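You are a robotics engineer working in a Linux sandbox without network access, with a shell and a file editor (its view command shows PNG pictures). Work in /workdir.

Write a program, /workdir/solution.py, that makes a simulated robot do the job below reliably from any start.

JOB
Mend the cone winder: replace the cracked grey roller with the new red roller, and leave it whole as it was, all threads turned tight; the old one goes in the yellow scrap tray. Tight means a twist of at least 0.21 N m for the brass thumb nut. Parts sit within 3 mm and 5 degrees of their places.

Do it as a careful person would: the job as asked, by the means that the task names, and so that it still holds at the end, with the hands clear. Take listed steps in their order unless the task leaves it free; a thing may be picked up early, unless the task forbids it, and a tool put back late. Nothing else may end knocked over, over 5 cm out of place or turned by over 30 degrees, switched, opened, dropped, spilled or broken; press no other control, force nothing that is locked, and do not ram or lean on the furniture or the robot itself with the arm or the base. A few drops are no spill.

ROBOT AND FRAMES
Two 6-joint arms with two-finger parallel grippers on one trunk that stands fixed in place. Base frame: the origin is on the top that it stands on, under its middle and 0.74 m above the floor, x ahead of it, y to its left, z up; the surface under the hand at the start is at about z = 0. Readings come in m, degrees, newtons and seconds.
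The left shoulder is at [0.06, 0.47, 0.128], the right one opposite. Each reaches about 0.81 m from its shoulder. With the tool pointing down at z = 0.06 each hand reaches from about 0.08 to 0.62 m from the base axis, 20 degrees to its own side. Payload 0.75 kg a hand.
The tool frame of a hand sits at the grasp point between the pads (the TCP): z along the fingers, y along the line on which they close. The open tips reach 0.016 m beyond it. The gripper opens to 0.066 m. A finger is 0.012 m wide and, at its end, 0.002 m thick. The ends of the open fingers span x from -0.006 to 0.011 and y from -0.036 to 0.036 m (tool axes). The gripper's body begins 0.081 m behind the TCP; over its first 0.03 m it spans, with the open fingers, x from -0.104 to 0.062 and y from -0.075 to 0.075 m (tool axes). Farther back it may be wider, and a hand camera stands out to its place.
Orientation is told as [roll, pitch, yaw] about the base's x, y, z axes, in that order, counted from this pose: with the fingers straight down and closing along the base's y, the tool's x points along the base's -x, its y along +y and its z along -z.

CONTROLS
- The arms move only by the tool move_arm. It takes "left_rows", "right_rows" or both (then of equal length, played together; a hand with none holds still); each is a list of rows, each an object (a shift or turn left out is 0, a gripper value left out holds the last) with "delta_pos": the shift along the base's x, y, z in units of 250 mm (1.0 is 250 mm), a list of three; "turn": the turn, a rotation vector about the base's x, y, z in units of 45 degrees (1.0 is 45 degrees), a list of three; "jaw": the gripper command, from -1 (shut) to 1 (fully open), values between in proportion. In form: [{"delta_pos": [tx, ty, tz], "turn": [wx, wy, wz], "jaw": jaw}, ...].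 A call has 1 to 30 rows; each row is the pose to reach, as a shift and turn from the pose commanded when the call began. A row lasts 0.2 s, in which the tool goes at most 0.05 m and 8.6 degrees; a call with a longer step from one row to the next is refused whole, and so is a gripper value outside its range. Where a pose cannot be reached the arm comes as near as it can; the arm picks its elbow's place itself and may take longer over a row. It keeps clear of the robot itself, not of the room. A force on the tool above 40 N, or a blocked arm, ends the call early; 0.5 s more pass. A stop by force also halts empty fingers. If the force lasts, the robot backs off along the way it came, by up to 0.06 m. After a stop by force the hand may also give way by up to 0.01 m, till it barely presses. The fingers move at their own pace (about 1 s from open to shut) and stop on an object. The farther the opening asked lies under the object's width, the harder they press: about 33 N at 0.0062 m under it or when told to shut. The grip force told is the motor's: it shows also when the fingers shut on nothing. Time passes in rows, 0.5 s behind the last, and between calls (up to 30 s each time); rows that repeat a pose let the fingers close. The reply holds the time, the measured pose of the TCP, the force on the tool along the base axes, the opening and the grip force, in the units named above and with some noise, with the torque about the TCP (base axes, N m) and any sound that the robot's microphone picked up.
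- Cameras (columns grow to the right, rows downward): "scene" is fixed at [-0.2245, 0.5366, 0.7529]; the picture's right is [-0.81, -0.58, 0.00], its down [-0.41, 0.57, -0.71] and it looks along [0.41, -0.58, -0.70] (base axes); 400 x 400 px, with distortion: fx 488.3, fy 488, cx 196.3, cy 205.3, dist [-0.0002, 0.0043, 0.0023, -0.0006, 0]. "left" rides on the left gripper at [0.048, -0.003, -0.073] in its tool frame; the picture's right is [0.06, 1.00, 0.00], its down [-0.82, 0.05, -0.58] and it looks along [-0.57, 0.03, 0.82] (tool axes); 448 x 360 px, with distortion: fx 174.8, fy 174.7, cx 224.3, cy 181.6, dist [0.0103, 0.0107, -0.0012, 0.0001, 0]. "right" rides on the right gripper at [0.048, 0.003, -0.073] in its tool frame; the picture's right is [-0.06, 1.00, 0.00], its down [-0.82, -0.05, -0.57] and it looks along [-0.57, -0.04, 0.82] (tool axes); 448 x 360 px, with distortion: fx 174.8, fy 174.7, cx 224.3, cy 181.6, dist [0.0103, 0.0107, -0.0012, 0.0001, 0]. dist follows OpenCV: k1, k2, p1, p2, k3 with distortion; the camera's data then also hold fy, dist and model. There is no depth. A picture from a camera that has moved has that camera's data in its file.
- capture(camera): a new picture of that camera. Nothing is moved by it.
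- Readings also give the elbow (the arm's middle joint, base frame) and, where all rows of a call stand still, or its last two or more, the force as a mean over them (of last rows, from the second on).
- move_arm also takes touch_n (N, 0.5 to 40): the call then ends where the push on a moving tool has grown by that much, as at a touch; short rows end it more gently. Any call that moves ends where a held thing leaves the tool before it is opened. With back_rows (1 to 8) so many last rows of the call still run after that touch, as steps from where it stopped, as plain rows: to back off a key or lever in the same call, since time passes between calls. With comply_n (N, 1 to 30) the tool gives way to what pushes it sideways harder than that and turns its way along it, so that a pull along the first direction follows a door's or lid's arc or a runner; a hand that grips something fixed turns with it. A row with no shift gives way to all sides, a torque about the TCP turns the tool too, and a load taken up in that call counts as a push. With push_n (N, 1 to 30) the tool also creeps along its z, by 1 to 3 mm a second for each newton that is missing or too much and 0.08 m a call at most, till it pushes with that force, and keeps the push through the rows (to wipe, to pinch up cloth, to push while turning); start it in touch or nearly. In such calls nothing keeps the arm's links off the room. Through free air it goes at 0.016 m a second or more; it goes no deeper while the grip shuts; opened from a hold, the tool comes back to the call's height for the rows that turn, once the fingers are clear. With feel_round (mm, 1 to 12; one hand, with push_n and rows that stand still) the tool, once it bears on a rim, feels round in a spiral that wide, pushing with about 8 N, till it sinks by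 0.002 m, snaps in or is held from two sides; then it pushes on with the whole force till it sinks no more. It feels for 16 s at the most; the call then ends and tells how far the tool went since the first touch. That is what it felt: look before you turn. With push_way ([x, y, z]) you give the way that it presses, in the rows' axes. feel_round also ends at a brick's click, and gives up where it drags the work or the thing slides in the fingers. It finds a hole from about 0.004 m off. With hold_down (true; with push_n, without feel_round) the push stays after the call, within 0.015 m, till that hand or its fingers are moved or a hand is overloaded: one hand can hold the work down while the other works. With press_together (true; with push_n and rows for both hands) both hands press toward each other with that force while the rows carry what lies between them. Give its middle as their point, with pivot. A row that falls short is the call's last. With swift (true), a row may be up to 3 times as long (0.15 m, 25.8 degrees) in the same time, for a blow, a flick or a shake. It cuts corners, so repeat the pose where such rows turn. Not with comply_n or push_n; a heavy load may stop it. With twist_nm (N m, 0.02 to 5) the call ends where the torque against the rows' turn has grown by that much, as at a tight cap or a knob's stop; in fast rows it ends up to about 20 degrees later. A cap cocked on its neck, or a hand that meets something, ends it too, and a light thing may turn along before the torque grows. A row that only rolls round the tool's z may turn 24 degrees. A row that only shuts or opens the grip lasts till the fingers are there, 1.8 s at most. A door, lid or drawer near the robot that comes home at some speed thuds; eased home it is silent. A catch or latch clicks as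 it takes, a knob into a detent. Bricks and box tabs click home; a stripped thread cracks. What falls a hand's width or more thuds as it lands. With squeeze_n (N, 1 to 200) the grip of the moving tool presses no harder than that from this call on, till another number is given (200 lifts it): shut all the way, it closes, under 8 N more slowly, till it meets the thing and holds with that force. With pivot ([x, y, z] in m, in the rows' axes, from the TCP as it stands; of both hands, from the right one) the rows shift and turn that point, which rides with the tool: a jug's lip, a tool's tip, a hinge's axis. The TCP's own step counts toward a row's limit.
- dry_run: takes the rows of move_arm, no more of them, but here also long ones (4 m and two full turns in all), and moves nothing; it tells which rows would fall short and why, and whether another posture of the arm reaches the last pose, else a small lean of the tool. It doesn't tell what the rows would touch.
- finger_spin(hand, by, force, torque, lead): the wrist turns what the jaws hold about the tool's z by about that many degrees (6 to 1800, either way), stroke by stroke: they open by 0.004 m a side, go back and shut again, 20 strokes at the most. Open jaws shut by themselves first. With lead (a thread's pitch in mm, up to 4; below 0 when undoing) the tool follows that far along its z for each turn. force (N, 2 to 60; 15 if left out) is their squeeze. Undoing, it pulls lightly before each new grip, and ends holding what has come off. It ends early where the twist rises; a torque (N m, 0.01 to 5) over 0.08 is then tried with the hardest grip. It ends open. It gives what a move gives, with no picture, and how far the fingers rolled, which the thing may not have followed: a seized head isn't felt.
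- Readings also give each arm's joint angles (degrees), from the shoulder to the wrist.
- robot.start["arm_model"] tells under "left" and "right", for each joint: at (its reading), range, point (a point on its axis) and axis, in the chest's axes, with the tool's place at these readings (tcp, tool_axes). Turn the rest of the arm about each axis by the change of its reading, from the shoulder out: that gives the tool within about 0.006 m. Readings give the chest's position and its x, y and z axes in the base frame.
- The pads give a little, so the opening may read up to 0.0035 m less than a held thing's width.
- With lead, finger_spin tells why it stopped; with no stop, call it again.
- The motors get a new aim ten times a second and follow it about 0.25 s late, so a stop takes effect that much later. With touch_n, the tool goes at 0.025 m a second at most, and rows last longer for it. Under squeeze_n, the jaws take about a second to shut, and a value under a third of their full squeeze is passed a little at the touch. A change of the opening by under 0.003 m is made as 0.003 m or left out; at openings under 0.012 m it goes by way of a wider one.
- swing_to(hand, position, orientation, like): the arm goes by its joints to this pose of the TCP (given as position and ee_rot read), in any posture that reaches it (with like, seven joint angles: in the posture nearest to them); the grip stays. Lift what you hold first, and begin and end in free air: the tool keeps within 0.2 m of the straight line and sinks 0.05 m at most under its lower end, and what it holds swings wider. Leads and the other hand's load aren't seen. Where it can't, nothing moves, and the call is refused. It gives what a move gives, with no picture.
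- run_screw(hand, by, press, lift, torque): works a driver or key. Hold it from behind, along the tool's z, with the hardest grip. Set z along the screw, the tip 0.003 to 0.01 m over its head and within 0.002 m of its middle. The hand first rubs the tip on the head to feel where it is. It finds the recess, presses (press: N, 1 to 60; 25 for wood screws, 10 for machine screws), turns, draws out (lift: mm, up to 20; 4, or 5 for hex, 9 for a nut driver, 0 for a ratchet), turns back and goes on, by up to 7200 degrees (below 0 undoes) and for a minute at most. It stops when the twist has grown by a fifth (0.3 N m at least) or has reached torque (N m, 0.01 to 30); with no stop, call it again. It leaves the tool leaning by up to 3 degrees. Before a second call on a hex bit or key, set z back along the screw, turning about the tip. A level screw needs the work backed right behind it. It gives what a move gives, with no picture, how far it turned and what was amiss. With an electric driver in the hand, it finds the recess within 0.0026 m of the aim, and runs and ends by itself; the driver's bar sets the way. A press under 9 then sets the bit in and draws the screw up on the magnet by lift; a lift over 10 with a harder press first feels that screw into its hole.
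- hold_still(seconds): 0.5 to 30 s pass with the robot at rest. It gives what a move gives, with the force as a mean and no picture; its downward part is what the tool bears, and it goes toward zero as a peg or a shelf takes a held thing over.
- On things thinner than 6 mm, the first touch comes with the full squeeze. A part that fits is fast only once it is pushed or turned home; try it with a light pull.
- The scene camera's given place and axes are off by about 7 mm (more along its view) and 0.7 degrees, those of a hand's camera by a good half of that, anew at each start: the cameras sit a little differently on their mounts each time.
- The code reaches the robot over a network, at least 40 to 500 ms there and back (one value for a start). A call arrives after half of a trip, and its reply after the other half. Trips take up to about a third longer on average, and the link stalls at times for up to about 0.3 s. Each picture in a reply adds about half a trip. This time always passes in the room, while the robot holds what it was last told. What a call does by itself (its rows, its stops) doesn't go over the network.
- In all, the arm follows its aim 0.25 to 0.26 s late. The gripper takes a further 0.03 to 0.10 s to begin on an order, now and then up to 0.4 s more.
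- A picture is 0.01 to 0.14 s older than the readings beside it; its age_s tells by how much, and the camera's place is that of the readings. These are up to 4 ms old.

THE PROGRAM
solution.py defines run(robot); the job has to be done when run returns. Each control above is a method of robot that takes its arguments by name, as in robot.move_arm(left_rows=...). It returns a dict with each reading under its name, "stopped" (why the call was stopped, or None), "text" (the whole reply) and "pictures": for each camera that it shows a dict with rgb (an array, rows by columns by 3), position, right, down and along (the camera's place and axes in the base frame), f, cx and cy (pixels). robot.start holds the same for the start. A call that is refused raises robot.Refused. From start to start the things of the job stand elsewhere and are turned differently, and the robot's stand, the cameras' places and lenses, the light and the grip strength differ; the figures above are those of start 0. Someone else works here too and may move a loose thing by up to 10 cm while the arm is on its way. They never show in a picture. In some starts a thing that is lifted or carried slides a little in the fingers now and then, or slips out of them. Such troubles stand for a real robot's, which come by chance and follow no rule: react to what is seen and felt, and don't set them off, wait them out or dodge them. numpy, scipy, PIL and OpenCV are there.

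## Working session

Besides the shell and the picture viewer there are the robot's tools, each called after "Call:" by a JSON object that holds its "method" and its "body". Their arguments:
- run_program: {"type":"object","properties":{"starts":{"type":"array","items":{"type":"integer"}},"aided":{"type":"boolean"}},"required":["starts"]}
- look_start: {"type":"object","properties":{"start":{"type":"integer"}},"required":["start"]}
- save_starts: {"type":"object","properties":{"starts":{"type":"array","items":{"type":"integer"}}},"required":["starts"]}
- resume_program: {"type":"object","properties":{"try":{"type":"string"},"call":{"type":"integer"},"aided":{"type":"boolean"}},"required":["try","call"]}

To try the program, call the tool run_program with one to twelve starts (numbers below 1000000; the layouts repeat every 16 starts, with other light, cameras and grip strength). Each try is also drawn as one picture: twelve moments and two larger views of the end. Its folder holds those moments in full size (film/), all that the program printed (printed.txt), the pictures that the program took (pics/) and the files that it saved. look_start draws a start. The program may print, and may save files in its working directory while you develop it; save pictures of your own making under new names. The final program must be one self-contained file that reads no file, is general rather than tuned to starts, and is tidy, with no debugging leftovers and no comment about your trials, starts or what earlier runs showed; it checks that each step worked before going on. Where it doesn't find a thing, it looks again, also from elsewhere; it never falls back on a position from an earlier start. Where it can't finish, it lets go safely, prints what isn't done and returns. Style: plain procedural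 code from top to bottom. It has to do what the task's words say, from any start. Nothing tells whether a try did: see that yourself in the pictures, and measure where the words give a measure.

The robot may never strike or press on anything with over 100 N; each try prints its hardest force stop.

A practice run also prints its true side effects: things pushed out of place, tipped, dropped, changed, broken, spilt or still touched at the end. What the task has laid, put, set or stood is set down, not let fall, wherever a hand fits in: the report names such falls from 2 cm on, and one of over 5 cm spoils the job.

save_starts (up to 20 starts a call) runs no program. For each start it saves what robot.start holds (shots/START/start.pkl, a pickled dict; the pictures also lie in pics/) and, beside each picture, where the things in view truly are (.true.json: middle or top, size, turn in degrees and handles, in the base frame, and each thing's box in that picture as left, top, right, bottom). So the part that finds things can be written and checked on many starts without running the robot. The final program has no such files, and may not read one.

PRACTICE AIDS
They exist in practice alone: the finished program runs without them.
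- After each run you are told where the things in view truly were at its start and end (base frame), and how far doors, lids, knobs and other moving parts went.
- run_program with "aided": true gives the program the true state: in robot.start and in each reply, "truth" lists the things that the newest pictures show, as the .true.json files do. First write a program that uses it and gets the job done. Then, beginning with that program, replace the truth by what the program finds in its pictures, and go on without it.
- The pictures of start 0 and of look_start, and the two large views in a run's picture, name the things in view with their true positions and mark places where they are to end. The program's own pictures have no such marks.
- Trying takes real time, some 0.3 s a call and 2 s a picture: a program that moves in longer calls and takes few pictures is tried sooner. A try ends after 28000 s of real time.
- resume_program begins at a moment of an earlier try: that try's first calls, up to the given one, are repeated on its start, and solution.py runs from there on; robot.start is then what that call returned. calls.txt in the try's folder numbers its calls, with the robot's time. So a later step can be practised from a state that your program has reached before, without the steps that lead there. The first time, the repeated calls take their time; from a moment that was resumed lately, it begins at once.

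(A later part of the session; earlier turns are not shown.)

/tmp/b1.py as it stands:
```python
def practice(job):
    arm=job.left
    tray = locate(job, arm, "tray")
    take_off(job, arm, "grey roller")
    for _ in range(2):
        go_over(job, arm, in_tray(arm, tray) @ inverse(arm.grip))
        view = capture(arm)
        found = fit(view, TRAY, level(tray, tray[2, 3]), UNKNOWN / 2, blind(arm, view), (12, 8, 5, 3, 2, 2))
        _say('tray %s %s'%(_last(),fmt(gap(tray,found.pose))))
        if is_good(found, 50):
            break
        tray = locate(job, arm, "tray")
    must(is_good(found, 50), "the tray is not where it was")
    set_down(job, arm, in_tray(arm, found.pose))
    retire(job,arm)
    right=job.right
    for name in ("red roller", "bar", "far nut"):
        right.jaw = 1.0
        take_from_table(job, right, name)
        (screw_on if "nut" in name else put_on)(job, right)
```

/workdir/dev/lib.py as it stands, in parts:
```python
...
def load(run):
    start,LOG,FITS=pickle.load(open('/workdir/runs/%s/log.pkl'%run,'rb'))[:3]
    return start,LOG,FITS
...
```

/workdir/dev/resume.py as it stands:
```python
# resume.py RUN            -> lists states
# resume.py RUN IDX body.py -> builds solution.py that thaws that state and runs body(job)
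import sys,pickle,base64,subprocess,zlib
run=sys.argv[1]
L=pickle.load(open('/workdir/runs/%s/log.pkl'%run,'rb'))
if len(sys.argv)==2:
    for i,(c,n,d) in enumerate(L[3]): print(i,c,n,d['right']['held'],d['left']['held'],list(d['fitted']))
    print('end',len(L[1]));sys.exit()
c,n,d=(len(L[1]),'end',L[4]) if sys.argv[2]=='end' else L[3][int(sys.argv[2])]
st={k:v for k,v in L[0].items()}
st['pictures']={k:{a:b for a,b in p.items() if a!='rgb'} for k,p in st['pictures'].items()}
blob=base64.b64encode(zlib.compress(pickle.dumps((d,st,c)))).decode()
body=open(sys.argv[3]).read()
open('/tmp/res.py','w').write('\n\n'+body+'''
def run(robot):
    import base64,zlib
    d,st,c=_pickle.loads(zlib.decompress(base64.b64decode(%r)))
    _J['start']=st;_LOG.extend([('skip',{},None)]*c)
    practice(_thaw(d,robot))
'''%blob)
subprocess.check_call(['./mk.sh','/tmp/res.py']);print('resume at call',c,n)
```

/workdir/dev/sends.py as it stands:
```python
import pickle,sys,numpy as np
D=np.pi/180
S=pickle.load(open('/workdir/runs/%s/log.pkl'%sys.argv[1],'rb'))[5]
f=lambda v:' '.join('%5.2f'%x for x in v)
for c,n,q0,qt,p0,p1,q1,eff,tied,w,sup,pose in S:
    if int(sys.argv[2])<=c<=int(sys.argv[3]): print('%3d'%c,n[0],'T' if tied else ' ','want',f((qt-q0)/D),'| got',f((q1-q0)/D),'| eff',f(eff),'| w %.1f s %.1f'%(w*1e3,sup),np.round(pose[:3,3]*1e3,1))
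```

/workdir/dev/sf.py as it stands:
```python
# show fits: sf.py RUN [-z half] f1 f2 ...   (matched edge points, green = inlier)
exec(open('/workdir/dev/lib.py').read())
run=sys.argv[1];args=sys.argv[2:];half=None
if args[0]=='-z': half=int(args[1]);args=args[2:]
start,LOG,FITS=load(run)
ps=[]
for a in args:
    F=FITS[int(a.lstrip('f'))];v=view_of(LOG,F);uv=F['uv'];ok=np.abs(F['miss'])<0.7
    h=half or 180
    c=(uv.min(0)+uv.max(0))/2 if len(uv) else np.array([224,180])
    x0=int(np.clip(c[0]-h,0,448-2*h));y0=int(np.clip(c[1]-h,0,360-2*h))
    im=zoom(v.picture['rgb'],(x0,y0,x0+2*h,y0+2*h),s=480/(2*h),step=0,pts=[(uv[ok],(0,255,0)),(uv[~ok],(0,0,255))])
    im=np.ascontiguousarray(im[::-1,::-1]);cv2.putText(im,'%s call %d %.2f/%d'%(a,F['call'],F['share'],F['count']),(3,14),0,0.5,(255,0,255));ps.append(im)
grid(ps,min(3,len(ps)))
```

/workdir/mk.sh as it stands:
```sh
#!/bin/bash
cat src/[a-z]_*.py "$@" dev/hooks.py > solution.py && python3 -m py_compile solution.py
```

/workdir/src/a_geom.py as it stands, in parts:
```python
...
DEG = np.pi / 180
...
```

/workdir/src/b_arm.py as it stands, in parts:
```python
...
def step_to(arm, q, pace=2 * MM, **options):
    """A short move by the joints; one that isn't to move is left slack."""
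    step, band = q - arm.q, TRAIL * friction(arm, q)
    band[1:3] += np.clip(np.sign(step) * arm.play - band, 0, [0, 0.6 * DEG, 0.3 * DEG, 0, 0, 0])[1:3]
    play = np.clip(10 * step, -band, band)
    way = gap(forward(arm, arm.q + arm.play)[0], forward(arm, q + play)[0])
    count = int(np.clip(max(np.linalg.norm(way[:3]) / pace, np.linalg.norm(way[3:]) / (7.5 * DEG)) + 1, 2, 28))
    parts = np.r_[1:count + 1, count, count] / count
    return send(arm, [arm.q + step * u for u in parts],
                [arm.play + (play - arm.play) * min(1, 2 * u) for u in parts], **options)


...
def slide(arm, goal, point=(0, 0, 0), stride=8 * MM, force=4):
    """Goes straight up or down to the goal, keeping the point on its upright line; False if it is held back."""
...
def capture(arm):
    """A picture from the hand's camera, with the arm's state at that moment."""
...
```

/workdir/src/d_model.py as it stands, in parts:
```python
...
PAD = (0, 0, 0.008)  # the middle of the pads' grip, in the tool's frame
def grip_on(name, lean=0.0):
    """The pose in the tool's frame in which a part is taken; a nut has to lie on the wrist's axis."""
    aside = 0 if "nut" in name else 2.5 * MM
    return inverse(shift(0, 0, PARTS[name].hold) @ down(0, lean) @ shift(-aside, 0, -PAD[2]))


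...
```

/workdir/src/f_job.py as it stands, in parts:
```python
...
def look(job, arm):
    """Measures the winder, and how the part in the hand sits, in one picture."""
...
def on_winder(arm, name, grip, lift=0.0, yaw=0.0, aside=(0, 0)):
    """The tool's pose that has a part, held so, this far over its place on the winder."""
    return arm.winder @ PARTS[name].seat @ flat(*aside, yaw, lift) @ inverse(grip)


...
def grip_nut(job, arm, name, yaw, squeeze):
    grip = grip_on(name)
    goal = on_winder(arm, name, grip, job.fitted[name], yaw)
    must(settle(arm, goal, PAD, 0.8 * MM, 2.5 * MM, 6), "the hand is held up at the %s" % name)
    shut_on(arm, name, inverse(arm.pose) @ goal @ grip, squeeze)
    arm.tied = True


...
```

```bash
cd /workdir && sed -i 's/\[0, 0.6 \* DEG, 0.3 \* DEG, 0, 0, 0\]/[0, 1.6 * DEG, 0.6 * DEG, 0, 0, 0]/' src/b_arm.py && python3 - <<'E'
import pickle,numpy as np
D=np.pi/180
S=pickle.load(open('/workdir/runs/018_start13/log.pkl','rb'))[5]
for c,n,q0,qt,p0,p1,q1,eff,tied,w,sup,pose in S[:24]:
    print(c,'p0 %.2f p1 %.2f want %.2f got %.2f eff %.2f'%(p0[1]/D,p1[1]/D,(qt-q0)[1]/D,(q1-q0)[1]/D,eff[1]),'| elbow p0 %.2f p1 %.2f want %.2f got %.2f eff %.2f'%(p0[2]/D,p1[2]/D,(qt-q0)[2]/D,(q1-q0)[2]/D,eff[2]))
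E
python3 dev/sends.py 016_start13 484 508 | cut -c1-210; python3 dev/resume.py 016_start13 18 /tmp/b1.py
```

```text
505 p0 0.82 p1 -0.69 want -35.74 got -35.44 eff -1.89 | elbow p0 0.46 p1 0.30 want 34.87 got 34.03 eff 2.54
507 p0 -0.74 p1 1.30 want 48.27 got 48.05 eff 3.22 | elbow p0 0.37 p1 -0.30 want -44.56 got -43.49 eff -1.80
509 p0 1.26 p1 1.31 want 1.94 got 1.69 eff 3.63 | elbow p0 -0.26 p1 0.30 want 2.58 got 2.73 eff 2.54
511 p0 1.42 p1 1.42 want 0.37 got 0.45 eff 2.87 | elbow p0 0.37 p1 0.37 want 0.38 got 0.57 eff 1.25
512 p0 1.12 p1 1.31 want 0.34 got 0.96 eff 3.15 | elbow p0 0.18 p1 0.30 want 0.60 got -0.06 eff 1.51
513 p0 1.23 p1 0.39 want 0.04 got -0.08 eff 0.64 | elbow p0 0.22 p1 0.30 want 1.69 got 1.98 eff 2.12
514 p0 0.25 p1 1.32 want 0.58 got 0.64 eff 3.76 | elbow p0 0.31 p1 0.31 want 0.34 got 0.72 eff 1.47
515 p0 1.47 p1 0.00 want 0.00 got -0.07 eff -1.06 | elbow p0 0.21 p1 -0.30 want -0.52 got -0.30 eff -2.01
518 p0 -0.41 p1 -1.32 want -0.42 got 0.01 eff -3.35 | elbow p0 -0.29 p1 -0.30 want -0.69 got -0.54 eff -2.66
519 p0 -1.75 p1 -1.75 want -0.55 got -0.07 eff -3.22 | elbow p0 -0.46 p1 -0.46 want -0.33 got -0.72 eff -3.06
520 p0 -2.24 p1 -1.92 want -0.68 got -0.14 eff -4.43 | elbow p0 -0.07 p1 0.30 want 0.07 got 0.16 eff 0.30
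521 p0 -2.46 p1 -1.92 want -0.59 got -0.14 eff -4.24 | elbow p0 0.21 p1 -0.30 want -0.16 got -0.13 eff -2.75
522 p0 -2.36 p1 -1.92 want -0.59 got -0.10 eff -4.36 | elbow p0 -0.33 p1 -0.33 want -0.26 got -0.19 eff -2.78
523 p0 -2.40 p1 -1.92 want -0.58 got -0.06 eff -4.60 | elbow p0 -0.40 p1 -0.40 want -0.24 got -0.37 eff -1.28
524 p0 -2.44 p1 -1.92 want -0.63 got -0.10 eff -4.66 | elbow p0 -0.26 p1 -0.30 want -0.06 got -0.05 eff -1.82
525 p0 -2.45 p1 -1.92 want -0.59 got -0.01 eff -5.44 | elbow p0 -0.31 p1 -0.31 want -0.12 got -0.09 eff -2.90
526 p0 -2.50 p1 -1.92 want -0.61 got -0.06 eff -4.27 | elbow p0 -0.35 p1 -0.35 want -0.08 got 0.04 eff -2.22
527 p0 -2.46 p1 -1.91 want -0.57 got -0.03 eff -4.66 | elbow p0 -0.47 p1 -0.47 want -0.17 got -0.26 eff -1.39
528 p0 -2.46 p1 -1.91 want -0.65 got -0.05 eff -4.96 | elbow p0 -0.38 p1 -0.38 want -0.12 got -0.33 eff -1.88
529 p0 -2.52 p1 -1.91 want -0.69 got -0.13 eff -5.02 | elbow p0 -0.17 p1 0.30 want 0.03 got 0.11 eff -0.31
530 p0 -2.48 p1 -1.91 want -0.60 got -0.06 eff -4.23 | elbow p0 0.23 p1 -0.30 want -0.15 got -0.08 eff -1.88
531 p0 -2.45 p1 -1.91 want -0.58 got -0.09 eff -4.47 | elbow p0 -0.37 p1 -0.37 want -0.16 got 0.08 eff -2.89
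532 p0 -2.41 p1 -1.91 want -0.52 got 0.06 eff -4.70 | elbow p0 -0.61 p1 -0.60 want -0.29 got -0.37 eff -3.42
533 p0 -2.49 p1 -1.91 want -0.63 got -0.13 eff -4.34 | elbow p0 -0.53 p1 -0.34 want -0.03 got 0.09 eff -2.84
484 r   want -27.43 -1.75  1.93  0.40  0.02 17.80 | got -27.94 -1.35  1.90  0.64 -0.02 17.38 | eff -0.14  1.43 -1.74  0.08 -0.40  0.06 | w 41.1 s 0.9 [ 241.3 -390.4  238.8]
485 l   want 41.98 41.83 -49.04 -2.88 16.31 -3.83 | got 41.77 42.04 -49.17 -2.68 16.68 -4.00 | eff  0.30  2.60 -1.70 -0.06  0.30 -0.01 | w 66.0 s 0.0 [180.7  80.7 249.2]
487 l   want  6.07  6.95  0.80  2.69 -5.83 16.68 | got  6.25  6.90  1.18  2.52 -6.23 16.29 | eff  0.14  2.37 -1.64  0.09 -0.30  0.00 | w 66.0 s 0.0 [134.4  40.  188.4]
489 l   want -3.29 10.72 -6.61  3.54 -14.31 -0.25 | got -3.04 11.19 -7.18  3.47 -13.99  0.05 | eff -0.64  2.90 -1.68  0.07 -0.31  0.01 | w 50.0 s 0.0 [175.5 -38.  128.7]
491 l   want  0.00  0.13 -5.96 -0.00  5.83 -0.09 | got -0.08  0.27 -5.89 -0.00  5.84 -0.14 | eff -0.05  2.25 -0.66 -0.08  0.05 -0.00 | w 40.1 s 0.0 [179.6 -40.  154.6]
492 l   want -3.84 -9.01 11.43  0.85 -2.50 -37.84 | got -3.84 -8.86 11.29  0.77 -2.63 -37.76 | eff -0.58 -2.99  1.90  0.05 -0.33  0.00 | w 40.1 s 0.0 [201.3   0.4 174.4]
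494 l   want  3.36 -0.73 -0.00  0.67  0.89 83.60 | got  3.36 -0.83  0.22  0.57  1.36 83.38 | eff  0.31 -2.06 -1.27  0.08  0.34  0.03 | w 66.0 s 0.0 [171.6   0.6 179.7]
496 l   want  0.02 -0.91  0.47  0.09 -0.31 40.19 | got  0.13 -1.16  1.04  0.12 -0.64 40.50 | eff  0.61 -2.92  1.46 -0.10  0.07  0.01 | w 50.0 s 0.0 [169.6   2.2 184.1]
498 l   want -6.82 -13.83 22.04 14.79 -11.41 15.95 | got -6.45 -13.40 21.25 14.18 -10.98 16.72 | eff -0.54 -2.88  2.10  0.09 -0.36 -0.00 | w 66.0 s -0.7 [158.6  50.  185.4]
500 l   want -0.00 -0.37 -5.23 -0.16  5.43  1.38 | got -0.29 -0.40 -4.76 -0.00  5.15  1.39 | eff -0.09 -2.32 -1.98 -0.14  0.27  0.05 | w 33.0 s 0.0 [158.9  54.1 212.4]
501 l   want  8.75 10.43 -17.46 -19.59  1.59 -71.48 | got  8.42 10.43 -17.85 -18.94  1.58 -71.61 | eff  0.26  2.23 -0.47 -0.09 -0.29 -0.02 | w 33.0 s 0.0 [174.2  -9.4 222.1]
503 l   want -1.81  1.36  8.89  4.69 -26.43 -31.76 | got -1.66  1.72  8.92  4.53 -26.40 -31.92 | eff -0.24  2.23  2.30  0.08 -0.30 -0.03 | w 66.0 s 0.5 [186.7 -68.8 176.3]
505 l   want -11.21 -35.74 34.87 -4.04 34.83 -24.47 | got -11.50 -35.36 34.18 -3.72 35.00 -24.96 | eff -0.25 -2.10  2.09 -0.10  0.28 -0.01 | w 66.0 s -1.3 [181.2 237.8 221.5]
507 l   want 11.32 48.19 -44.71  3.85 -43.84 24.99 | got 11.10 47.95 -43.96  3.83 -43.43 24.67 | eff  0.66  3.49 -1.60 -0.07 -0.22 -0.02 | w 66.0 s 0.3 [ 206.  -134.1  126.6]
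resume at call 504 locate
```

Call:
{"method": "resume_program", "body": {"try": "016_start13", "call": 504}}

```text
start 13: the program ran to its end; ended at 1637 s after 360 calls; force stops 0; side effects: none; picture: runs/019_start13/film.png
truly, at the start (base frame, m): blue winder base middle [0.184, -0.122, 0.052], turned -89.0 degrees; crank wheel middle [0.183, -0.077, 0.043], turned -89.0 degrees; new red roller middle [0.161, -0.335, 0.03], turned -55.0 degrees; bridge bar middle [0.184, -0.149, 0.044], turned -89.0 degrees; cream winding core middle [0.184, -0.149, 0.099], turned -89.0 degrees; brass thumb nut middle [0.137, -0.15, 0.055], turned -89.0 degrees; brass thumb nut middle [0.231, -0.148, 0.055], turned -89.0 degrees; cracked grey roller middle [0.184, -0.149, 0.042], turned -89.0 degrees; scrap top [0.104, 0.218, 0.004], turned -130.0 degrees; blue towel middle [0.29, 0.466, 0.026], its own corners [[0.234, 0.38, 0.009], [0.267, 0.435, 0.001], [0.325, 0.55, 0.001], [0.23, 0.43, 0.014]], 16% lying open; spares board middle [0.161, -0.335, 0.003], turned -55.0 degrees; cone winder leaflet middle [0.417, -0.056, 0.133], turned -94.0 degrees
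truly, at the end (base frame, m): blue winder base middle [0.184, -0.124, 0.052], turned -90.0 degrees; crank wheel middle [0.184, -0.079, 0.043], turned -90.0 degrees; new red roller middle [0.183, -0.151, 0.042], turned -61.0 degrees; bridge bar middle [0.184, -0.151, 0.044], turned -90.0 degrees; cream winding core middle [0.441, -0.456, 0.043], turned -89.0 degrees; brass thumb nut middle [0.345, -0.458, 0.008], turned -112.0 degrees; brass thumb nut middle [0.231, -0.151, 0.055], turned 136.0 degrees; cracked grey roller middle [0.105, 0.22, 0.028], turned -1.0 degrees; scrap top [0.105, 0.217, 0.004], turned -130.0 degrees; cone winder leaflet middle [0.417, -0.056, 0.133], turned -94.0 degrees; spares board middle [0.16, -0.335, 0.003], turned -55.0 degrees; blue towel middle [0.29, 0.466, 0.026], its own corners [[0.234, 0.38, 0.009], [0.267, 0.435, 0.001], [0.325, 0.55, 0.001], [0.23, 0.43, 0.014]], 16% lying open; yellow scrap tray middle [0.105, 0.217, 0.013], turned -130.0 degrees
.0] w 25.5 F [-1 -2  0] b 0.0 Tz -0.02
 780  look f81 0.66/374 W [185.4 -156.5 0.5 | 0.0 0.2 -90.5]
 780  seat far nut f82 0.88/83 [0.1 0.5 3.3 | -0.2 -0.4 -0.0]
 784  roll True [-0.8 1.2 3.8 | -0.3 -0.1 -44.9] w 25.5 F [0 1 1] b 0.0 Tz 0.04
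 789  roll True [-0.1 0.9 3.5 | -0.4 -0.3 -44.2] w 25.5 F [3 4 0] b 0.0 Tz 0.13
 793  roll True [-1.1 1.7 3.6 | -0.2 -0.0 -44.5] w 25.5 F [1 2 0] b 0.0 Tz 0.02
 795  look f83 0.66/371 W [185.4 -156.7 0.5 | 0.0 0.2 -90.5]
 795  seat far nut f84 0.89/85 [0.0 0.6 2.7 | -0.2 -0.3 -0.2]
 801  roll True [-0.6 1.4 4.6 | -0.4 -0.1 -44.9] w 25.5 F [-1  1 -1] b 0.0 Tz 0.02
 805  roll True [-1.3 1.8 4.8 | -0.5 0.2 -44.4] w 25.5 F [2 6 0] b 0.0 Tz 0.06
 810  roll True [-0.1 0.8 0.7 | -0.1 -0.2 -44.4] w 25.5 F [-4 -3 -6] b 0.0 Tz 0.08
 812  look f85 0.63/357 W [185.5 -156.6 0.7 | 0.1 0.1 -90.6]
 812  seat far nut f86 0.86/84 [0.2 0.5 1.6 | -0.2 -0.2 -0.0]
 817  roll True [-1.1 1.3 1.2 | -0.5 -0.1 -45.1] w 25.5 F [1 2 0] b 0.0 Tz 0.02
 821  roll True [-0.2 0.2 3.1 | -0.8 0.4 -44.1] w 25.5 F [-2 -3  0] b 0.0 Tz 0.12
 825  roll True [-0.3 0.4 2.9 | -0.8 0.1 -44.0] w 25.2 F [-4 -5 -1] b 0.0 Tz 0.03
 827  look f87 0.64/357 W [185.6 -157.0 0.4 | 0.1 0.1 -90.7]
 827  seat far nut f88 0.86/83 [0.1 0.5 1.0 | -0.2 -0.3 -0.1]
 831  roll True [-1.2 0.9 1.2 | -0.6 0.3 -44.8] w 25.2 F [-4 -4 -3] b 0.0 Tz -0.03
 836  roll True [-0.0 -0.1 1.8 | -0.8 -0.2 -44.0] w 25.2 F [ 0 -1  1] b 0.0 Tz 0.13
 842  roll True [0.1 -0.2 0.0 | -0.6 -0.3 -45.1] w 25.2 F [-3 -7 -1] b 0.0 Tz -0.01
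 844  look f89 0.61/337 W [185.4 -157.5 0.5 | 0.1 0.2 -90.9]
 844  seat far nut f90 0.88/83 [0.1 0.5 0.3 | -0.4 -0.3 0.0]
 848  roll True [-0.4 0.7 -0.2 | -0.1 -0.1 -44.9] w 25.2 F [-7 -9 -5] b 0.0 Tz -0.03
 852  roll True [0.1 0.0 0.4 | -0.2 0.1 -44.8] w 25.2 F [-2 -3  0] b 0.0 Tz -0.04
 857  !! move_arm t=1627.6 stopped=stopped in row 10 (right hand): the torque grew by the amount asked; the commanded pose is now the measured one stopped in row 10 (right hand): the torque grew by the amount asked; the commanded pose is now the measured one
 857  roll False [-0.5 0.5 0.4 | -0.2 -0.1 -23.2] w 25.2 F [1 4 1] b 0.0 Tz -0.18
 859  look f91 0.78/486 W [185.3 -156.9 1.0 | 0.1 0.0 -91.1]
 859  seat far nut f92 0.94/88 [0.1 -0.2 -0.8 | -0.1 0.0 -0.0]
 863  slide True [-0.2 -0.6 -0.5 | -0.1 0.2 0.1] w 35.0 F [ 1  1 -8] b 0.0 Tz -0.04
 864  look f93 0.75/392 W [185.2 -156.5 1.2 | 0.1 -0.4 -91.1]
 864  seat far nut f94 0.87/73 [0.2 -0.7 -1.3 | 0.4 -0.2 -0.0]
cpu 7.0 calls 864 pics 47
```

```bash
cd /workdir && head -120 runs/019_start13/printed.txt | cut -c1-200; ls runs/019_start13
```

```text
 504 locate ['tray']
 506  loose [112.4 226.   -6.2] [(0.88, 110), (0.32, 46), (0.75, 90), (0.43, 53), (0.21, 35)]
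 506 take_off ['grey roller']
 508  look f5 0.89/304 W [205.3 -140.3 0.5 | -0.1 0.3 -87.1]
 510  look f6 0.90/327 W [205.5 -140.1 0.2 | -0.2 0.3 -87.1]
 515  slide True [2.1 -2.2 4.7 | 0.6 -0.1 0.1] w 30.9 F [  4 -19  -1] b 0.0 Tz -0.02
 523  settle True [0.5 0.4 -1.3 | 0.3 0.0 0.2]
 525  look f8 1.00/235 W [205.8 -140.4 0.2 | -0.2 0.4 -87.1] held 0.64/81 grip [-20.8 -0.0 5.3 | -0.0 31.6 0.2] seat [1.3 0.1 0.2 | 0.4 0.2 -169.3]
 525  draw_off 
 539   slide True [0.1 0.0 -2.3 | -0.1 -0.1 -0.1] w 15.0 F [-6 18 -8] b 0.0 Tz 0.07
 540   look f10 1.00/187 W [205.0 -139.9 0.5 | 0.1 -0.0 -87.0] held 0.91/116 grip [-20.9 -0.0 5.2 | -0.0 31.8 0.2] seat [-1.2 -1.2 89.9 | 1.0 0.5 -169.3]
 543 tray f11 1.00/111 [5.0 3.4 2.5 | -1.3 0.5 -0.2]
 543 set_down 
 548  slide False [-0.7 1.8 -15.1 | 0.3 0.3 0.2] w 15.0 F [ 1  6 13] b 13.7 Tz -0.05
 551 stands f13 0.96/154 [0.1 -1.2 5.1 | 0.1 0.4 -0.8]
 551 retire 
 553 take_from_table ['red roller']
 553  locate ['red roller']
 555   loose False [(0.22, 16), (0.21, 15), (0.25, 21), (0.18, 8), (0.43, 12)]
 557   loose [ 157.6 -339.4    3.1] [(1.0, 65), (0.23, 10), (0.19, 8), (0.13, 7), (0.14, 9)]
 566  slide True [0.1 0.7 -0.8 | 0.0 -0.1 0.0] w 30.9 F [ 1 -1  8] b 0.0 Tz 0.06
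 571  settle True [0.0 -0.0 -1.0 | -0.1 0.0 -0.3]
 574 took f26 0.96/76 grip [-0.3 -0.4 -0.5 | 0.0 -0.0 -0.3]
 574 put_on 
 577  look f28 1.00/186 W [184.8 -155.9 0.1 | 0.0 -0.1 -90.1] held 1.00/79 grip [-0.3 -0.5 -0.3 | -0.1 -0.3 -0.3] seat [1.1 -1.3 99.1 | -0.3 -0.7 0.0]
 577  pass_tip 
 579   slide True [0.4 0.1 1.2 | 0.4 -0.0 -0.1] w 15.0 F [0 1 6] b 0.0 Tz -0.01
 580   look f30 1.00/191 W [185.1 -155.8 0.3 | 0.1 -0.1 -90.1] held 1.00/79 grip [-0.3 -0.5 -0.3 | -0.1 -0.3 -0.3] seat [-0.2 0.7 82.7 | -0.0 0.4 0.2]
 585   settle True [-0.2 -0.0 0.7 | 0.0 -0.1 0.3]
 593   slide True [-0.5 2.6 0.6 | 0.1 0.3 0.0] w 15.0 F [3 8 6] b 1.3 Tz 0.02
 594   look f32 0.99/194 W [185.2 -155.7 0.4 | 0.0 -0.1 -90.0] held 1.00/76 grip [2.3 -1.0 -0.5 | -0.8 -4.3 -0.3] seat [-0.1 -0.9 72.0 | -1.0 -3.8 -0.1]
 607  slide False [-0.9 0.4 -3.6 | -0.1 0.2 -0.1] w 14.6 F [ 6 10 14] b 12.4 Tz 0.08
 608  look f34 1.00/183 W [185.2 -155.6 0.7 | 0.1 -0.1 -90.1] held 0.62/45 grip [2.6 -0.9 -0.6 | -0.8 -4.3 -0.3] seat [-0.3 -0.9 -0.8 | -0.2 -0.2 0.1]
 612  slide True [-0.4 0.3 -0.2 | -0.3 0.1 0.2] w 30.6 F [ 0  3 -8] b -0.2 Tz 0.01
 613  look f35 0.99/249 W [185.2 -155.5 0.9 | 0.2 -0.1 -90.0]
 613  seat red roller f36 1.00/45 [-0.0 0.1 -0.6 | 0.0 -0.2 0.0]
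 613 take_from_table ['bar']
 613  locate ['bar']
 617   loose [ 258.1 -559.5   -0.5] [(0.99, 138), (0.64, 94), (0.65, 86), (0.59, 88), (0.5, 81)]
 626  slide True [1.4 0.6 0.9 | -0.0 -0.2 0.1] w 41.5 F [ 1 -1  8] b 0.3 Tz 0.07
 634  settle True [-0.4 -0.2 -0.1 | -0.0 -0.1 -0.1]
 637 took f44 0.84/212 grip [-0.8 -0.4 0.5 | -0.0 -0.1 0.1]
 637 put_on 
 641  look f46 1.00/244 W [185.3 -155.1 0.4 | 0.2 0.0 -90.0] held 0.74/185 grip [-0.9 -0.5 0.1 | -0.0 -0.5 -0.3] seat [-1.2 0.5 71.6 | -0.5 -0.3 0.1]
 641  pass_tip 
 647   slide True [1.1 1.2 1.2 | -0.0 0.2 -0.2] w 25.2 F [-1  1  6] b 0.0 Tz -0.03
 648   look f48 0.97/333 W [185.3 -155.3 0.6 | -0.1 0.1 -90.0] held 0.79/197 grip [-0.9 -0.5 0.1 | -0.0 -0.5 -0.3] seat [-1.5 -1.0 28.6 | 0.0 -0.5 0.2]
 652   settle True [-0.1 -0.1 0.5 | -0.6 0.2 -0.1]
 655   slide False [0.6 -0.5 -6.4 | -0.5 0.2 0.2] w 25.2 F [ 4 10 12] b 8.1 Tz 0.01
 656   look f50 0.99/333 W [185.3 -155.5 0.5 | -0.2 0.0 -90.0] held 0.80/200 grip [-0.9 -0.5 0.1 | -0.0 -0.6 -0.3] seat [-0.6 0.7 25.5 | 0.6 -0.3 -0.2]
 658   slide True [-0.6 -1.0 -0.3 | -0.2 0.2 0.2] w 25.2 F [-3 -6 -5] b 0.0 Tz 0.07
 659   look f52 1.00/325 W [185.3 -155.3 0.6 | -0.1 0.0 -90.0] held 0.79/197 grip [-0.9 -0.5 0.1 | -0.0 -0.6 -0.3] seat [0.7 0.8 30.2 | 0.2 -0.0 -0.3]
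 667   settle True [0.3 -0.2 -1.5 | 0.1 0.2 0.1]
 671   slide True [-0.3 -0.4 -0.8 | -0.3 0.4 0.2] w 25.2 F [1 2 1] b 0.0 Tz 0.04
 672   look f54 0.96/320 W [185.4 -155.3 0.9 | -0.1 -0.0 -90.0] held 0.82/203 grip [-0.9 -0.5 0.1 | -0.0 -0.4 -0.3] seat [0.1 0.4 19.5 | 0.5 -0.3 -0.1]
 672  pass_tip 
 673   slide True [0.3 0.2 0.3 | 0.1 0.0 0.2] w 25.2 F [-3 -6 -6] b 0.0 Tz 0.01
 674   look f56 0.97/316 W [185.5 -155.4 0.7 | -0.1 -0.0 -90.0] held 0.76/191 grip [-0.9 -0.5 0.3 | -0.0 -0.9 -0.3] seat [-0.4 -0.1 22.2 | -0.1 -0.6 -0.1]
 675   settle True [0.0 -0.0 -1.4 | -0.2 0.2 0.2]
 679   slide True [-0.2 0.8 -1.2 | -0.5 0.4 0.2] w 25.2 F [2 7 3] b 0.0 Tz 0.02
 680   look f58 0.98/327 W [185.3 -155.1 0.7 | -0.2 -0.1 -90.0] held 0.79/197 grip [-0.9 -0.5 -0.0 | -0.0 -0.4 -0.3] seat [0.3 -1.2 11.8 | 0.5 0.2 -0.1]
 683  slide False [-0.1 0.2 -3.0 | 0.0 -0.0 0.2] w 25.2 F [ 2  0 22] b 15.1 Tz 0.06
 684  look f60 0.91/279 W [185.6 -155.1 0.9 | -0.1 -0.1 -90.1] held 0.67/167 grip [-1.0 -0.5 0.4 | -0.1 -0.7 -0.3] seat [-0.2 -0.2 -0.8 | -0.2 -0.3 -0.2]
 688  slide True [0.4 -1.4 -1.2 | -0.2 -0.2 0.2] w 41.1 F [ 0  1 -9] b -0.3 Tz 0.01
 689  look f61 0.88/490 W [185.4 -155.0 0.8 | -0.3 -0.3 -90.0]
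 689  seat bar f62 0.94/161 [-0.0 0.0 -0.6 | -0.0 -0.5 -0.2]
 689 take_from_table ['far nut']
 689  locate ['far nut']
 693   loose [ 271.3 -464.8    0.3] [(0.9, 43), (0.72, 31), (0.2, 8), (0.18, 5), (0.19, 10)]
 702  slide True [1.5 0.4 -0.9 | 0.1 -0.1 -0.2] w 42.2 F [ 1 -1  8] b 0.2 Tz 0.09
 706  settle True [-0.2 0.1 -0.4 | 0.1 0.3 0.2]
 709 took f70 0.93/64 grip [0.4 -0.3 -0.7 | 0.4 -0.6 0.2]
 709 screw_on 
 713  look f72 0.90/412 W [185.3 -154.7 0.7 | 0.0 -0.4 -90.0] held 0.99/68 grip [0.7 -0.3 -1.0 | 0.4 -1.0 0.2] seat [-1.3 0.6 63.2 | -0.1 -0.1 0.2]
 714  pass_tip 
 715   slide True [-0.6 -0.4 0.1 | -0.1 -0.1 -0.2] w 25.2 F [0 1 7] b 0.5 Tz 0.03
 716   look f74 0.81/322 W [185.5 -154.7 1.1 | 0.1 -0.4 -90.0] held 0.93/64 grip [0.8 -0.3 -1.2 | 0.4 -1.1 0.2] seat [0.6 0.5 13.2 | 0.1 0.1 0.1]
 720   settle True [0.2 0.1 -0.4 | 0.3 0.1 0.1]
 724   slide False [-0.3 1.4 -1.4 | -0.2 0.2 0.1] w 25.2 F [7 6 8] b 4.0 Tz 0.05
 725   look f76 0.81/338 W [185.6 -154.7 1.2 | 0.1 -0.4 -90.0] held 0.96/66 grip [0.8 -0.3 -1.3 | 0.4 -1.2 0.2] seat [0.2 -1.5 4.7 | 0.2 -0.4 -0.1]
 726  roll True [-0.5 -0.9 6.0 | -0.4 0.7 -44.9] w 25.2 F [ -4  -8 -12] b -5.5 Tz -0.03
 732  roll True [0.0 -0.9 6.3 | -0.5 -0.3 -45.0] w 25.5 F [-1 -2  0] b 0.0 Tz 0.11
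 737  roll True [0.6 -1.8 5.6 | -0.5 -0.2 -45.3] w 25.5 F [ 1 -4 -1] b 0.0 Tz 0.00
 741  roll True [1.2 -2.3 6.3 | -0.6 -0.3 -45.1] w 25.5 F [ 3  2 -2] b 0.0 Tz 0.03
 743  look f77 0.67/376 W [185.7 -156.0 0.5 | 0.0 0.2 -90.1]
 743  seat far nut f78 0.89/85 [0.1 0.5 4.8 | -0.3 -0.2 -0.0]
 747  roll True [0.4 0.5 6.3 | -0.7 -0.1 -44.9] w 25.5 F [-4 -8 -1] b 0.0 Tz -0.02
 753  roll True [-0.3 0.8 6.2 | -0.7 -0.2 -44.2] w 25.5 F [-1 -1  0] b 0.0 Tz 0.10
 758  roll True [-0.7 1.2 3.8 | -0.4 -0.1 -44.6] w 25.5 F [ -5  -7 -10] b -3.1 Tz 0.00
 760  look f79 0.67/370 W [185.5 -156.0 0.7 | 0.1 0.2 -90.2]
 760  seat far nut f80 0.88/84 [0.1 0.5 4.0 | -0.2 -0.3 -0.0]
 765  roll True [-1.3 1.1 4.7 | -0.6 0.1 -45.1] w 25.5 F [-3 -6 -9] b -1.2 Tz -0.03
 769  roll True [-0.1 0.0 5.3 | -0.9 -0.1 -44.5] w 25.5 F [4 7 0] b 0.0 Tz 0.12
 778  roll True [0.5 -0.2 5.3 | -0.8 -0.0 -45.0] w 25.5 F [-1 -2  0] b 0.0 Tz -0.02
 780  look f81 0.66/374 W [185.4 -156.5 0.5 | 0.0 0.2 -90.5]
 780  seat far nut f82 0.88/83 [0.1 0.5 3.3 | -0.2 -0.4 -0.0]
 784  roll True [-0.8 1.2 3.8 | -0.3 -0.1 -44.9] w 25.5 F [0 1 1] b 0.0 Tz 0.04
 789  roll True [-0.1 0.9 3.5 | -0.4 -0.3 -44.2] w 25.5 F [3 4 0] b 0.0 Tz 0.13
 793  roll True [-1.1 1.7 3.6 | -0.2 -0.0 -44.5] w 25.5 F [1 2 0] b 0.0 Tz 0.02
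 795  look f83 0.66/371 W [185.4 -156.7 0.5 | 0.0 0.2 -90.5]
 795  seat far nut f84 0.89/85 [0.0 0.6 2.7 | -0.2 -0.3 -0.2]
 801  roll True [-0.6 1.4 4.6 | -0.4 -0.1 -44.9] w 25.5 F [-1  1 -1] b 0.0 Tz 0.02
 805  roll True [-1.3 1.8 4.8 | -0.5 0.2 -44.4] w 25.5 F [2 6 0] b 0.0 Tz 0.06
 810  roll True [-0.1 0.8 0.7 | -0.1 -0.2 -44.4] w 25.5 F [-4 -3 -6] b 0.0 Tz 0.08
 812  look f85 0.63/357 W [185.5 -156.6 0.7 | 0.1 0.1 -90.6]
 812  seat far nut f86 0.86/84 [0.2 0.5 1.6 | -0.2 -0.2 -0.0]
 817  roll True [-1.1 1.3 1.2 | -0.5 -0.1 -45.1] w 25.5 F [1 2 0] b 0.0 Tz 0.02
 821  roll True [-0.2 0.2 3.1 | -0.8 0.4 -44.1] w 25.5 F [-2 -3  0] b 0.0 Tz 0.12
 825  roll True [-0.3 0.4 2.9 | -0.8 0.1 -44.0] w 25.2 F [-4 -5 -1] b 0.0 Tz 0.03
 827  look f87 0.64/357 W [185.6 -157.0 0.4 | 0.1 0.1 -90.7]
 827  seat far nut f88 0.86/83 [0.1 0.5 1.0 | -0.2 -0.3 -0.1]
 831  roll True [-1.2 0.9 1.2 | -0.6 0.3 -44.8] w 25.2 F [-4 -4 -3] b 0.0 Tz -0.03
 836  roll True [-0.0 -0.1 1.8 | -0.8 -0.2 -44.0] w 25.2 F [ 0 -1  1] b 0.0 Tz 0.13
 842  roll True [0.1 -0.2 0.0 | -0.6 -0.3 -45.1] w 25.2 F [-3 -7 -1] b 0.0 Tz -0.01
 844  look f89 0.61/337 W [185.4 -157.5 0.5 | 0.1 0.2 -90.9]
 844  seat far nut f90 0.88/83 [0.1 0.5 0.3 | -0.4 -0.3 0.0]
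 848  roll True [-0.4 0.7 -0.2 | -0.1 -0.1 -44.9] w 25.2 F [-7 -9 -5] b 0.0 Tz -0.03
 852  roll True [0.1 0.0 0.4 | -0.2 0.1 -44.8] w 25.2 F [-2 -3  0] b 0.0 Tz -0.04
 857  !! move_arm t=1627.6 stopped=stopped in row 10 (right hand): the torque grew by the amount asked; the commanded pose is now the measured one stopped in row 10 (right hand): the torque grew by th
 857  roll False [-0.5 0.5 0.4 | -0.2 -0.1 -23.2] w 25.2 F [1 4 1] b 0.0 Tz -0.18
calls.txt
film
film.png
log.pkl
pics
printed.txt
solution.py
```

View /workdir/runs/019_start13/film.png

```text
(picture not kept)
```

```bash
cd /workdir && python3 -c "
import json,glob
f=glob.glob('shots/13/**/*right*.true.json',recursive=True) or glob.glob('shots/13/**/*.true.json',recursive=True);print(f);print(open(f[0]).read()[:900])"
cat > /tmp/b2.py <<'E'
def _truth(r):
    t=r.get('truth') or []
    return [(x.get('name','')[:12],x.get('turn',x.get('turn_deg')),x.get('middle')) for x in t if 'nut' in x.get('name','') or 'base' in x.get('name','')]
def practice(job):
    arm=job.right;name='far nut';rb=arm.robot
    look(job,arm)
    slide(arm,on_winder(arm,name,grip_on(name),0,20*DEG),PAD)
    grip_nut(job,arm,name,20*DEG,200)
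    print(rb.capture(camera='right').get('truth'))
    cmd=0
    for k in range(26):
        d=0 if k==0 else -1.0 if k<14 else -2.5
        cmd+=d
        row={'turn':[0,0,d/45]}
        r=rb.move_arm(right_rows=[row]*4)
        T=[r['right_ft_torque'][2]]+[rb.hold_still(seconds=0.5)['right_ft_torque'][2] for _ in range(4)]
        c=rb.capture(camera='right')
        print('cmd %.1f yaw %.1f T %s mean %.3f w %.1f g %.1f'%(cmd,r['right_ee_rot'][2],T,np.mean(T),r['right_gripper_width']*1e3,r['right_grasp_force']),_truth(c))
    print(rb.hold_still(seconds=2)['text'])
E
python3 dev/resume.py 019_start13 end /tmp/b2.py
```

```text
['shots/13/pics/000_right.true.json']
{"time_s": 0.0, "things": [{"name": "blue winder base", "centre": [0.184, -0.122, 0.052], "size": [0.22, 0.13, 0.103], "yaw": -89.0, "tilt": 0, "foot_top_z": [0.0, 0.103], "box": [321, -15, 470, 30]}, {"name": "crank wheel", "centre": [0.183, -0.077, 0.043], "size": [0.104, 0.104, 0.05], "yaw": -89.0, "tilt": 0, "foot_top_z": [0.018, 0.068]}, {"name": "new red roller", "centre": [0.161, -0.335, 0.03], "size": [0.04, 0.04, 0.048], "yaw": -55.0, "tilt": 0, "foot_top_z": [0.006, 0.054]}, {"name": "bridge bar", "centre": [0.184, -0.149, 0.044], "size": [0.026, 0.122, 0.008], "yaw": -89.0, "tilt": 0, "foot_top_z": [0.04, 0.048], "box": [399, -11, 436, 13]}, {"name": "cream winding core", "centre": [0.184, -0.149, 0.099], "size": [0.046, 0.046, 0.085], "yaw": -89.0, "tilt": 0, "foot_top_z": [0.056, 0.141]}, {"name": "brass thumb nut", "centre": [0.137, -0.15, 0.055], "size": [0.028, 0.028, 0.0
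resume at call 864 end
```

```bash
cd /workdir && python3 - <<'E'
s=open('/tmp/b2.py').read()
s=s.replace("""    return [(x.get('name','')[:12],x.get('turn',x.get('turn_deg')),x.get('middle')) for x in t if 'nut' in x.get('name','') or 'base' in x.get('name','')]""",
"""    if isinstance(t,dict): t=t.get('things',[])
    return [(x['name'][:5],x.get('yaw'),x.get('centre')) for x in t if ('nut' in x['name'] and x['centre'][2]>0.03) or 'base' in x['name']]""")
s=s.replace("print(rb.capture(camera='right').get('truth'))","print(str(rb.capture(camera='right').get('truth'))[:600])")
open('/tmp/b2.py','w').write(s)
E
python3 dev/resume.py 019_start13 end /tmp/b2.py
```

```text
resume at call 864 end
```

Call:
{"method": "resume_program", "body": {"try": "019_start13", "call": 864, "aided": true}}

```text
start 13: the program ran to its end; ended at 1799 s after 163 calls; force stops 0; side effects: cw nut1 is still touched; picture: runs/020_start13/film.png
truly, at the start (base frame, m): blue winder base middle [0.184, -0.122, 0.052], turned -89.0 degrees; crank wheel middle [0.183, -0.077, 0.043], turned -89.0 degrees; new red roller middle [0.161, -0.335, 0.03], turned -55.0 degrees; bridge bar middle [0.184, -0.149, 0.044], turned -89.0 degrees; cream winding core middle [0.184, -0.149, 0.099], turned -89.0 degrees; brass thumb nut middle [0.137, -0.15, 0.055], turned -89.0 degrees; brass thumb nut middle [0.231, -0.148, 0.055], turned -89.0 degrees; cracked grey roller middle [0.184, -0.149, 0.042], turned -89.0 degrees; scrap top [0.104, 0.218, 0.004], turned -130.0 degrees; blue towel middle [0.29, 0.466, 0.026], its own corners [[0.234, 0.38, 0.009], [0.267, 0.435, 0.001], [0.325, 0.55, 0.001], [0.23, 0.43, 0.014]], 16% lying open; spares board middle [0.161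, -0.335, 0.003], turned -55.0 degrees; cone winder leaflet middle [0.417, -0.056, 0.133], turned -94.0 degrees
truly, at the end (base frame, m): blue winder base middle [0.184, -0.124, 0.052], turned -90.0 degrees; crank wheel middle [0.184, -0.079, 0.043], turned -90.0 degrees; new red roller middle [0.183, -0.151, 0.042], turned -61.0 degrees; bridge bar middle [0.184, -0.15, 0.044], turned -90.0 degrees; cream winding core middle [0.441, -0.456, 0.043], turned -89.0 degrees; brass thumb nut middle [0.345, -0.458, 0.008], turned -112.0 degrees; brass thumb nut middle [0.231, -0.151, 0.055], turned 115.0 degrees; cracked grey roller middle [0.105, 0.22, 0.028], turned -1.0 degrees; scrap top [0.105, 0.217, 0.004], turned -130.0 degrees; cone winder leaflet middle [0.417, -0.056, 0.133], turned -94.0 degrees; spares board middle [0.16, -0.335, 0.003], turned -55.0 degrees; blue towel middle [0.29, 0.466, 0.026], its own corners [[0.234, 0.38, 0.009], [0.267, 0.435, 0.001], [0.325, 0.55, 0.001], [0.23, 0.43, 0.014]], 16% lying open; yellow scrap tray middle [0.105, 0.217, 0.013], turned -130.0 degrees
0.184, -0.124, 0.052]), ('brass', 121.0, [0.231, -0.151, 0.055])]
cmd -20.5 yaw -0.3 T [0.63, 0.54, 0.51, 0.48, 0.4] mean 0.512 w 25.8 g 33.2 [('blue ', -90.0, [0.184, -0.124, 0.052]), ('brass', 120.0, [0.231, -0.151, 0.055])]
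cmd -23.0 yaw -2.8 T [0.58, 0.61, 0.46, 0.48, 0.47] mean 0.520 w 25.8 g 33.0 [('blue ', -90.0, [0.184, -0.124, 0.052]), ('brass', 119.0, [0.231, -0.151, 0.055])]
cmd -25.5 yaw -5.3 T [0.57, 0.56, 0.5, 0.46, 0.42] mean 0.502 w 26.2 g 32.9 [('blue ', -90.0, [0.184, -0.124, 0.052]), ('brass', 118.0, [0.231, -0.151, 0.055])]
cmd -28.0 yaw -8.0 T [0.58, 0.51, 0.46, 0.45, 0.41] mean 0.482 w 26.2 g 33.1 [('blue ', -90.0, [0.184, -0.124, 0.052]), ('brass', 118.0, [0.231, -0.151, 0.055])]
cmd -30.5 yaw -10.5 T [0.53, 0.46, 0.42, 0.4, 0.37] mean 0.436 w 26.5 g 33.3 [('blue ', -90.0, [0.184, -0.124, 0.052]), ('brass', 117.0, [0.231, -0.151, 0.055])]
cmd -33.0 yaw -13.0 T [0.59, 0.52, 0.49, 0.46, 0.4] mean 0.492 w 26.5 g 32.9 [('blue ', -90.0, [0.184, -0.124, 0.052]), ('brass', 116.0, [0.231, -0.151, 0.055])]
cmd -35.5 yaw -15.9 T [0.38, 0.36, 0.34, 0.28, 0.32] mean 0.336 w 26.5 g 32.7 [('blue ', -90.0, [0.184, -0.124, 0.052]), ('brass', 116.0, [0.231, -0.151, 0.055])]
cmd -38.0 yaw -18.3 T [0.39, 0.33, 0.31, 0.32, 0.26] mean 0.322 w 26.5 g 33.0 [('blue ', -90.0, [0.184, -0.124, 0.052]), ('brass', 115.0, [0.231, -0.151, 0.055])]
cmd -40.5 yaw -21.9 T [0.18, 0.19, 0.19, 0.17, 0.15] mean 0.176 w 26.2 g 33.2 [('blue ', -90.0, [0.184, -0.124, 0.052]), ('brass', 115.0, [0.231, -0.151, 0.055])]
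cmd -43.0 yaw -23.8 T [0.26, 0.07, 0.05, -0.01, 0.0] mean 0.074 w 26.2 g 32.7 [('blue ', -90.0, [0.184, -0.124, 0.052]), ('brass', 115.0, [0.231, -0.151, 0.055])]
clock: 1798.8
left_position: [0.2395, 0.3368, 0.2412]
left_ee_rot: [-5.2, 0.9, -45.0]
left_contact_force: [0.5, 0.6, -0.1]
left_mean force: [-0.03, -0.04, -0.12]
left_ft_torque: [0.04, -0.01, 0.03]
left_gripper_width: 0.0309
left_grasp_force: 0.0
left_joint angles: [32.2, -24.4, 0.0, 111.7, 4.9, 94.8, -12.5]
left_elbow: [0.001, 0.507, 0.426]
right_position: [0.2229, -0.1473, 0.0695]
right_ee_rot: [1.4, 1.4, -25.0]
right_contact_force: [-3.5, -1.3, 5.8]
right_mean force: [-3.86, -1.47, 5.05]
right_ft_torque: [0.12, -0.16, -0.01]
right_gripper_width: 0.0258
right_grasp_force: 33.4
right_joint angles: [62.4, 7.2, 0.0, 112.6, 1.8, 58.9, 86.4]
right_elbow: [0.105, -0.3849, 0.4182]
chest position: [0.0, -0.0, 0.1281]
chest axes: [[1.0, 0.0, 0.0], [0.0, 1.0, 0.0], [0.0, 0.0, 1.0]]
cpu 0.5 calls 1027 pics 28
```

```bash
cd /workdir && grep -E '^cmd|!!' runs/020_start13/printed.txt | sed -e "s/('blue ', \([-0-9.]*\), [^)]*)/W \1/" | cut -c1-170
```

```text
cmd 0.0 yaw 18.2 T [0.06, 0.02, 0.1, 0.1, 0.1] mean 0.076 w 25.2 g 33.0 [W -90.0, ('brass', 136.0, [0.231, -0.151, 0.055])]
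cmd -1.0 yaw 17.9 T [0.26, 0.22, 0.2, 0.16, 0.2] mean 0.208 w 25.2 g 33.3 [W -90.0, ('brass', 135.0, [0.231, -0.151, 0.055])]
cmd -2.0 yaw 17.1 T [0.36, 0.29, 0.24, 0.21, 0.17] mean 0.254 w 25.2 g 32.8 [W -90.0, ('brass', 134.0, [0.231, -0.151, 0.055])]
cmd -3.0 yaw 16.4 T [0.4, 0.34, 0.24, 0.23, 0.22] mean 0.286 w 25.2 g 32.5 [W -90.0, ('brass', 133.0, [0.231, -0.151, 0.055])]
cmd -4.0 yaw 15.4 T [0.37, 0.35, 0.34, 0.29, 0.32] mean 0.334 w 25.2 g 33.0 [W -90.0, ('brass', 132.0, [0.231, -0.151, 0.055])]
cmd -5.0 yaw 14.6 T [0.41, 0.34, 0.34, 0.23, 0.27] mean 0.318 w 25.2 g 33.0 [W -90.0, ('brass', 131.0, [0.231, -0.151, 0.055])]
cmd -6.0 yaw 13.5 T [0.45, 0.42, 0.38, 0.34, 0.29] mean 0.376 w 25.2 g 32.7 [W -90.0, ('brass', 130.0, [0.231, -0.151, 0.055])]
cmd -7.0 yaw 12.5 T [0.44, 0.36, 0.35, 0.26, 0.28] mean 0.338 w 25.2 g 33.0 [W -90.0, ('brass', 129.0, [0.231, -0.151, 0.055])]
cmd -8.0 yaw 11.6 T [0.51, 0.41, 0.37, 0.34, 0.3] mean 0.386 w 25.2 g 32.9 [W -90.0, ('brass', 128.0, [0.231, -0.151, 0.055])]
cmd -9.0 yaw 10.5 T [0.41, 0.35, 0.28, 0.28, 0.26] mean 0.316 w 25.2 g 33.0 [W -90.0, ('brass', 127.0, [0.231, -0.151, 0.055])]
cmd -10.0 yaw 9.7 T [0.51, 0.42, 0.37, 0.36, 0.31] mean 0.394 w 25.2 g 33.3 [W -90.0, ('brass', 127.0, [0.231, -0.151, 0.055])]
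cmd -11.0 yaw 8.8 T [0.48, 0.42, 0.43, 0.41, 0.36] mean 0.420 w 25.2 g 33.2 [W -90.0, ('brass', 126.0, [0.231, -0.151, 0.055])]
cmd -12.0 yaw 8.0 T [0.57, 0.52, 0.49, 0.42, 0.44] mean 0.488 w 25.2 g 33.2 [W -90.0, ('brass', 125.0, [0.231, -0.151, 0.055])]
cmd -13.0 yaw 6.9 T [0.58, 0.56, 0.5, 0.45, 0.43] mean 0.504 w 25.2 g 33.8 [W -90.0, ('brass', 124.0, [0.231, -0.151, 0.055])]
cmd -15.5 yaw 5.0 T [0.67, 0.51, 0.52, 0.46, 0.4] mean 0.512 w 25.2 g 33.2 [W -90.0, ('brass', 123.0, [0.231, -0.151, 0.055])]
cmd -18.0 yaw 2.2 T [0.55, 0.5, 0.5, 0.45, 0.41] mean 0.482 w 25.5 g 32.8 [W -90.0, ('brass', 121.0, [0.231, -0.151, 0.055])]
cmd -20.5 yaw -0.3 T [0.63, 0.54, 0.51, 0.48, 0.4] mean 0.512 w 25.8 g 33.2 [W -90.0, ('brass', 120.0, [0.231, -0.151, 0.055])]
cmd -23.0 yaw -2.8 T [0.58, 0.61, 0.46, 0.48, 0.47] mean 0.520 w 25.8 g 33.0 [W -90.0, ('brass', 119.0, [0.231, -0.151, 0.055])]
cmd -25.5 yaw -5.3 T [0.57, 0.56, 0.5, 0.46, 0.42] mean 0.502 w 26.2 g 32.9 [W -90.0, ('brass', 118.0, [0.231, -0.151, 0.055])]
cmd -28.0 yaw -8.0 T [0.58, 0.51, 0.46, 0.45, 0.41] mean 0.482 w 26.2 g 33.1 [W -90.0, ('brass', 118.0, [0.231, -0.151, 0.055])]
cmd -30.5 yaw -10.5 T [0.53, 0.46, 0.42, 0.4, 0.37] mean 0.436 w 26.5 g 33.3 [W -90.0, ('brass', 117.0, [0.231, -0.151, 0.055])]
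cmd -33.0 yaw -13.0 T [0.59, 0.52, 0.49, 0.46, 0.4] mean 0.492 w 26.5 g 32.9 [W -90.0, ('brass', 116.0, [0.231, -0.151, 0.055])]
cmd -35.5 yaw -15.9 T [0.38, 0.36, 0.34, 0.28, 0.32] mean 0.336 w 26.5 g 32.7 [W -90.0, ('brass', 116.0, [0.231, -0.151, 0.055])]
cmd -38.0 yaw -18.3 T [0.39, 0.33, 0.31, 0.32, 0.26] mean 0.322 w 26.5 g 33.0 [W -90.0, ('brass', 115.0, [0.231, -0.151, 0.055])]
cmd -40.5 yaw -21.9 T [0.18, 0.19, 0.19, 0.17, 0.15] mean 0.176 w 26.2 g 33.2 [W -90.0, ('brass', 115.0, [0.231, -0.151, 0.055])]
cmd -43.0 yaw -23.8 T [0.26, 0.07, 0.05, -0.01, 0.0] mean 0.074 w 26.2 g 32.7 [W -90.0, ('brass', 115.0, [0.231, -0.151, 0.055])]
```

```bash
cd /workdir && python3 dev/sf.py 019_start13 f85 f89 f91 f76 f60 f34
```

```text
(no output)
```

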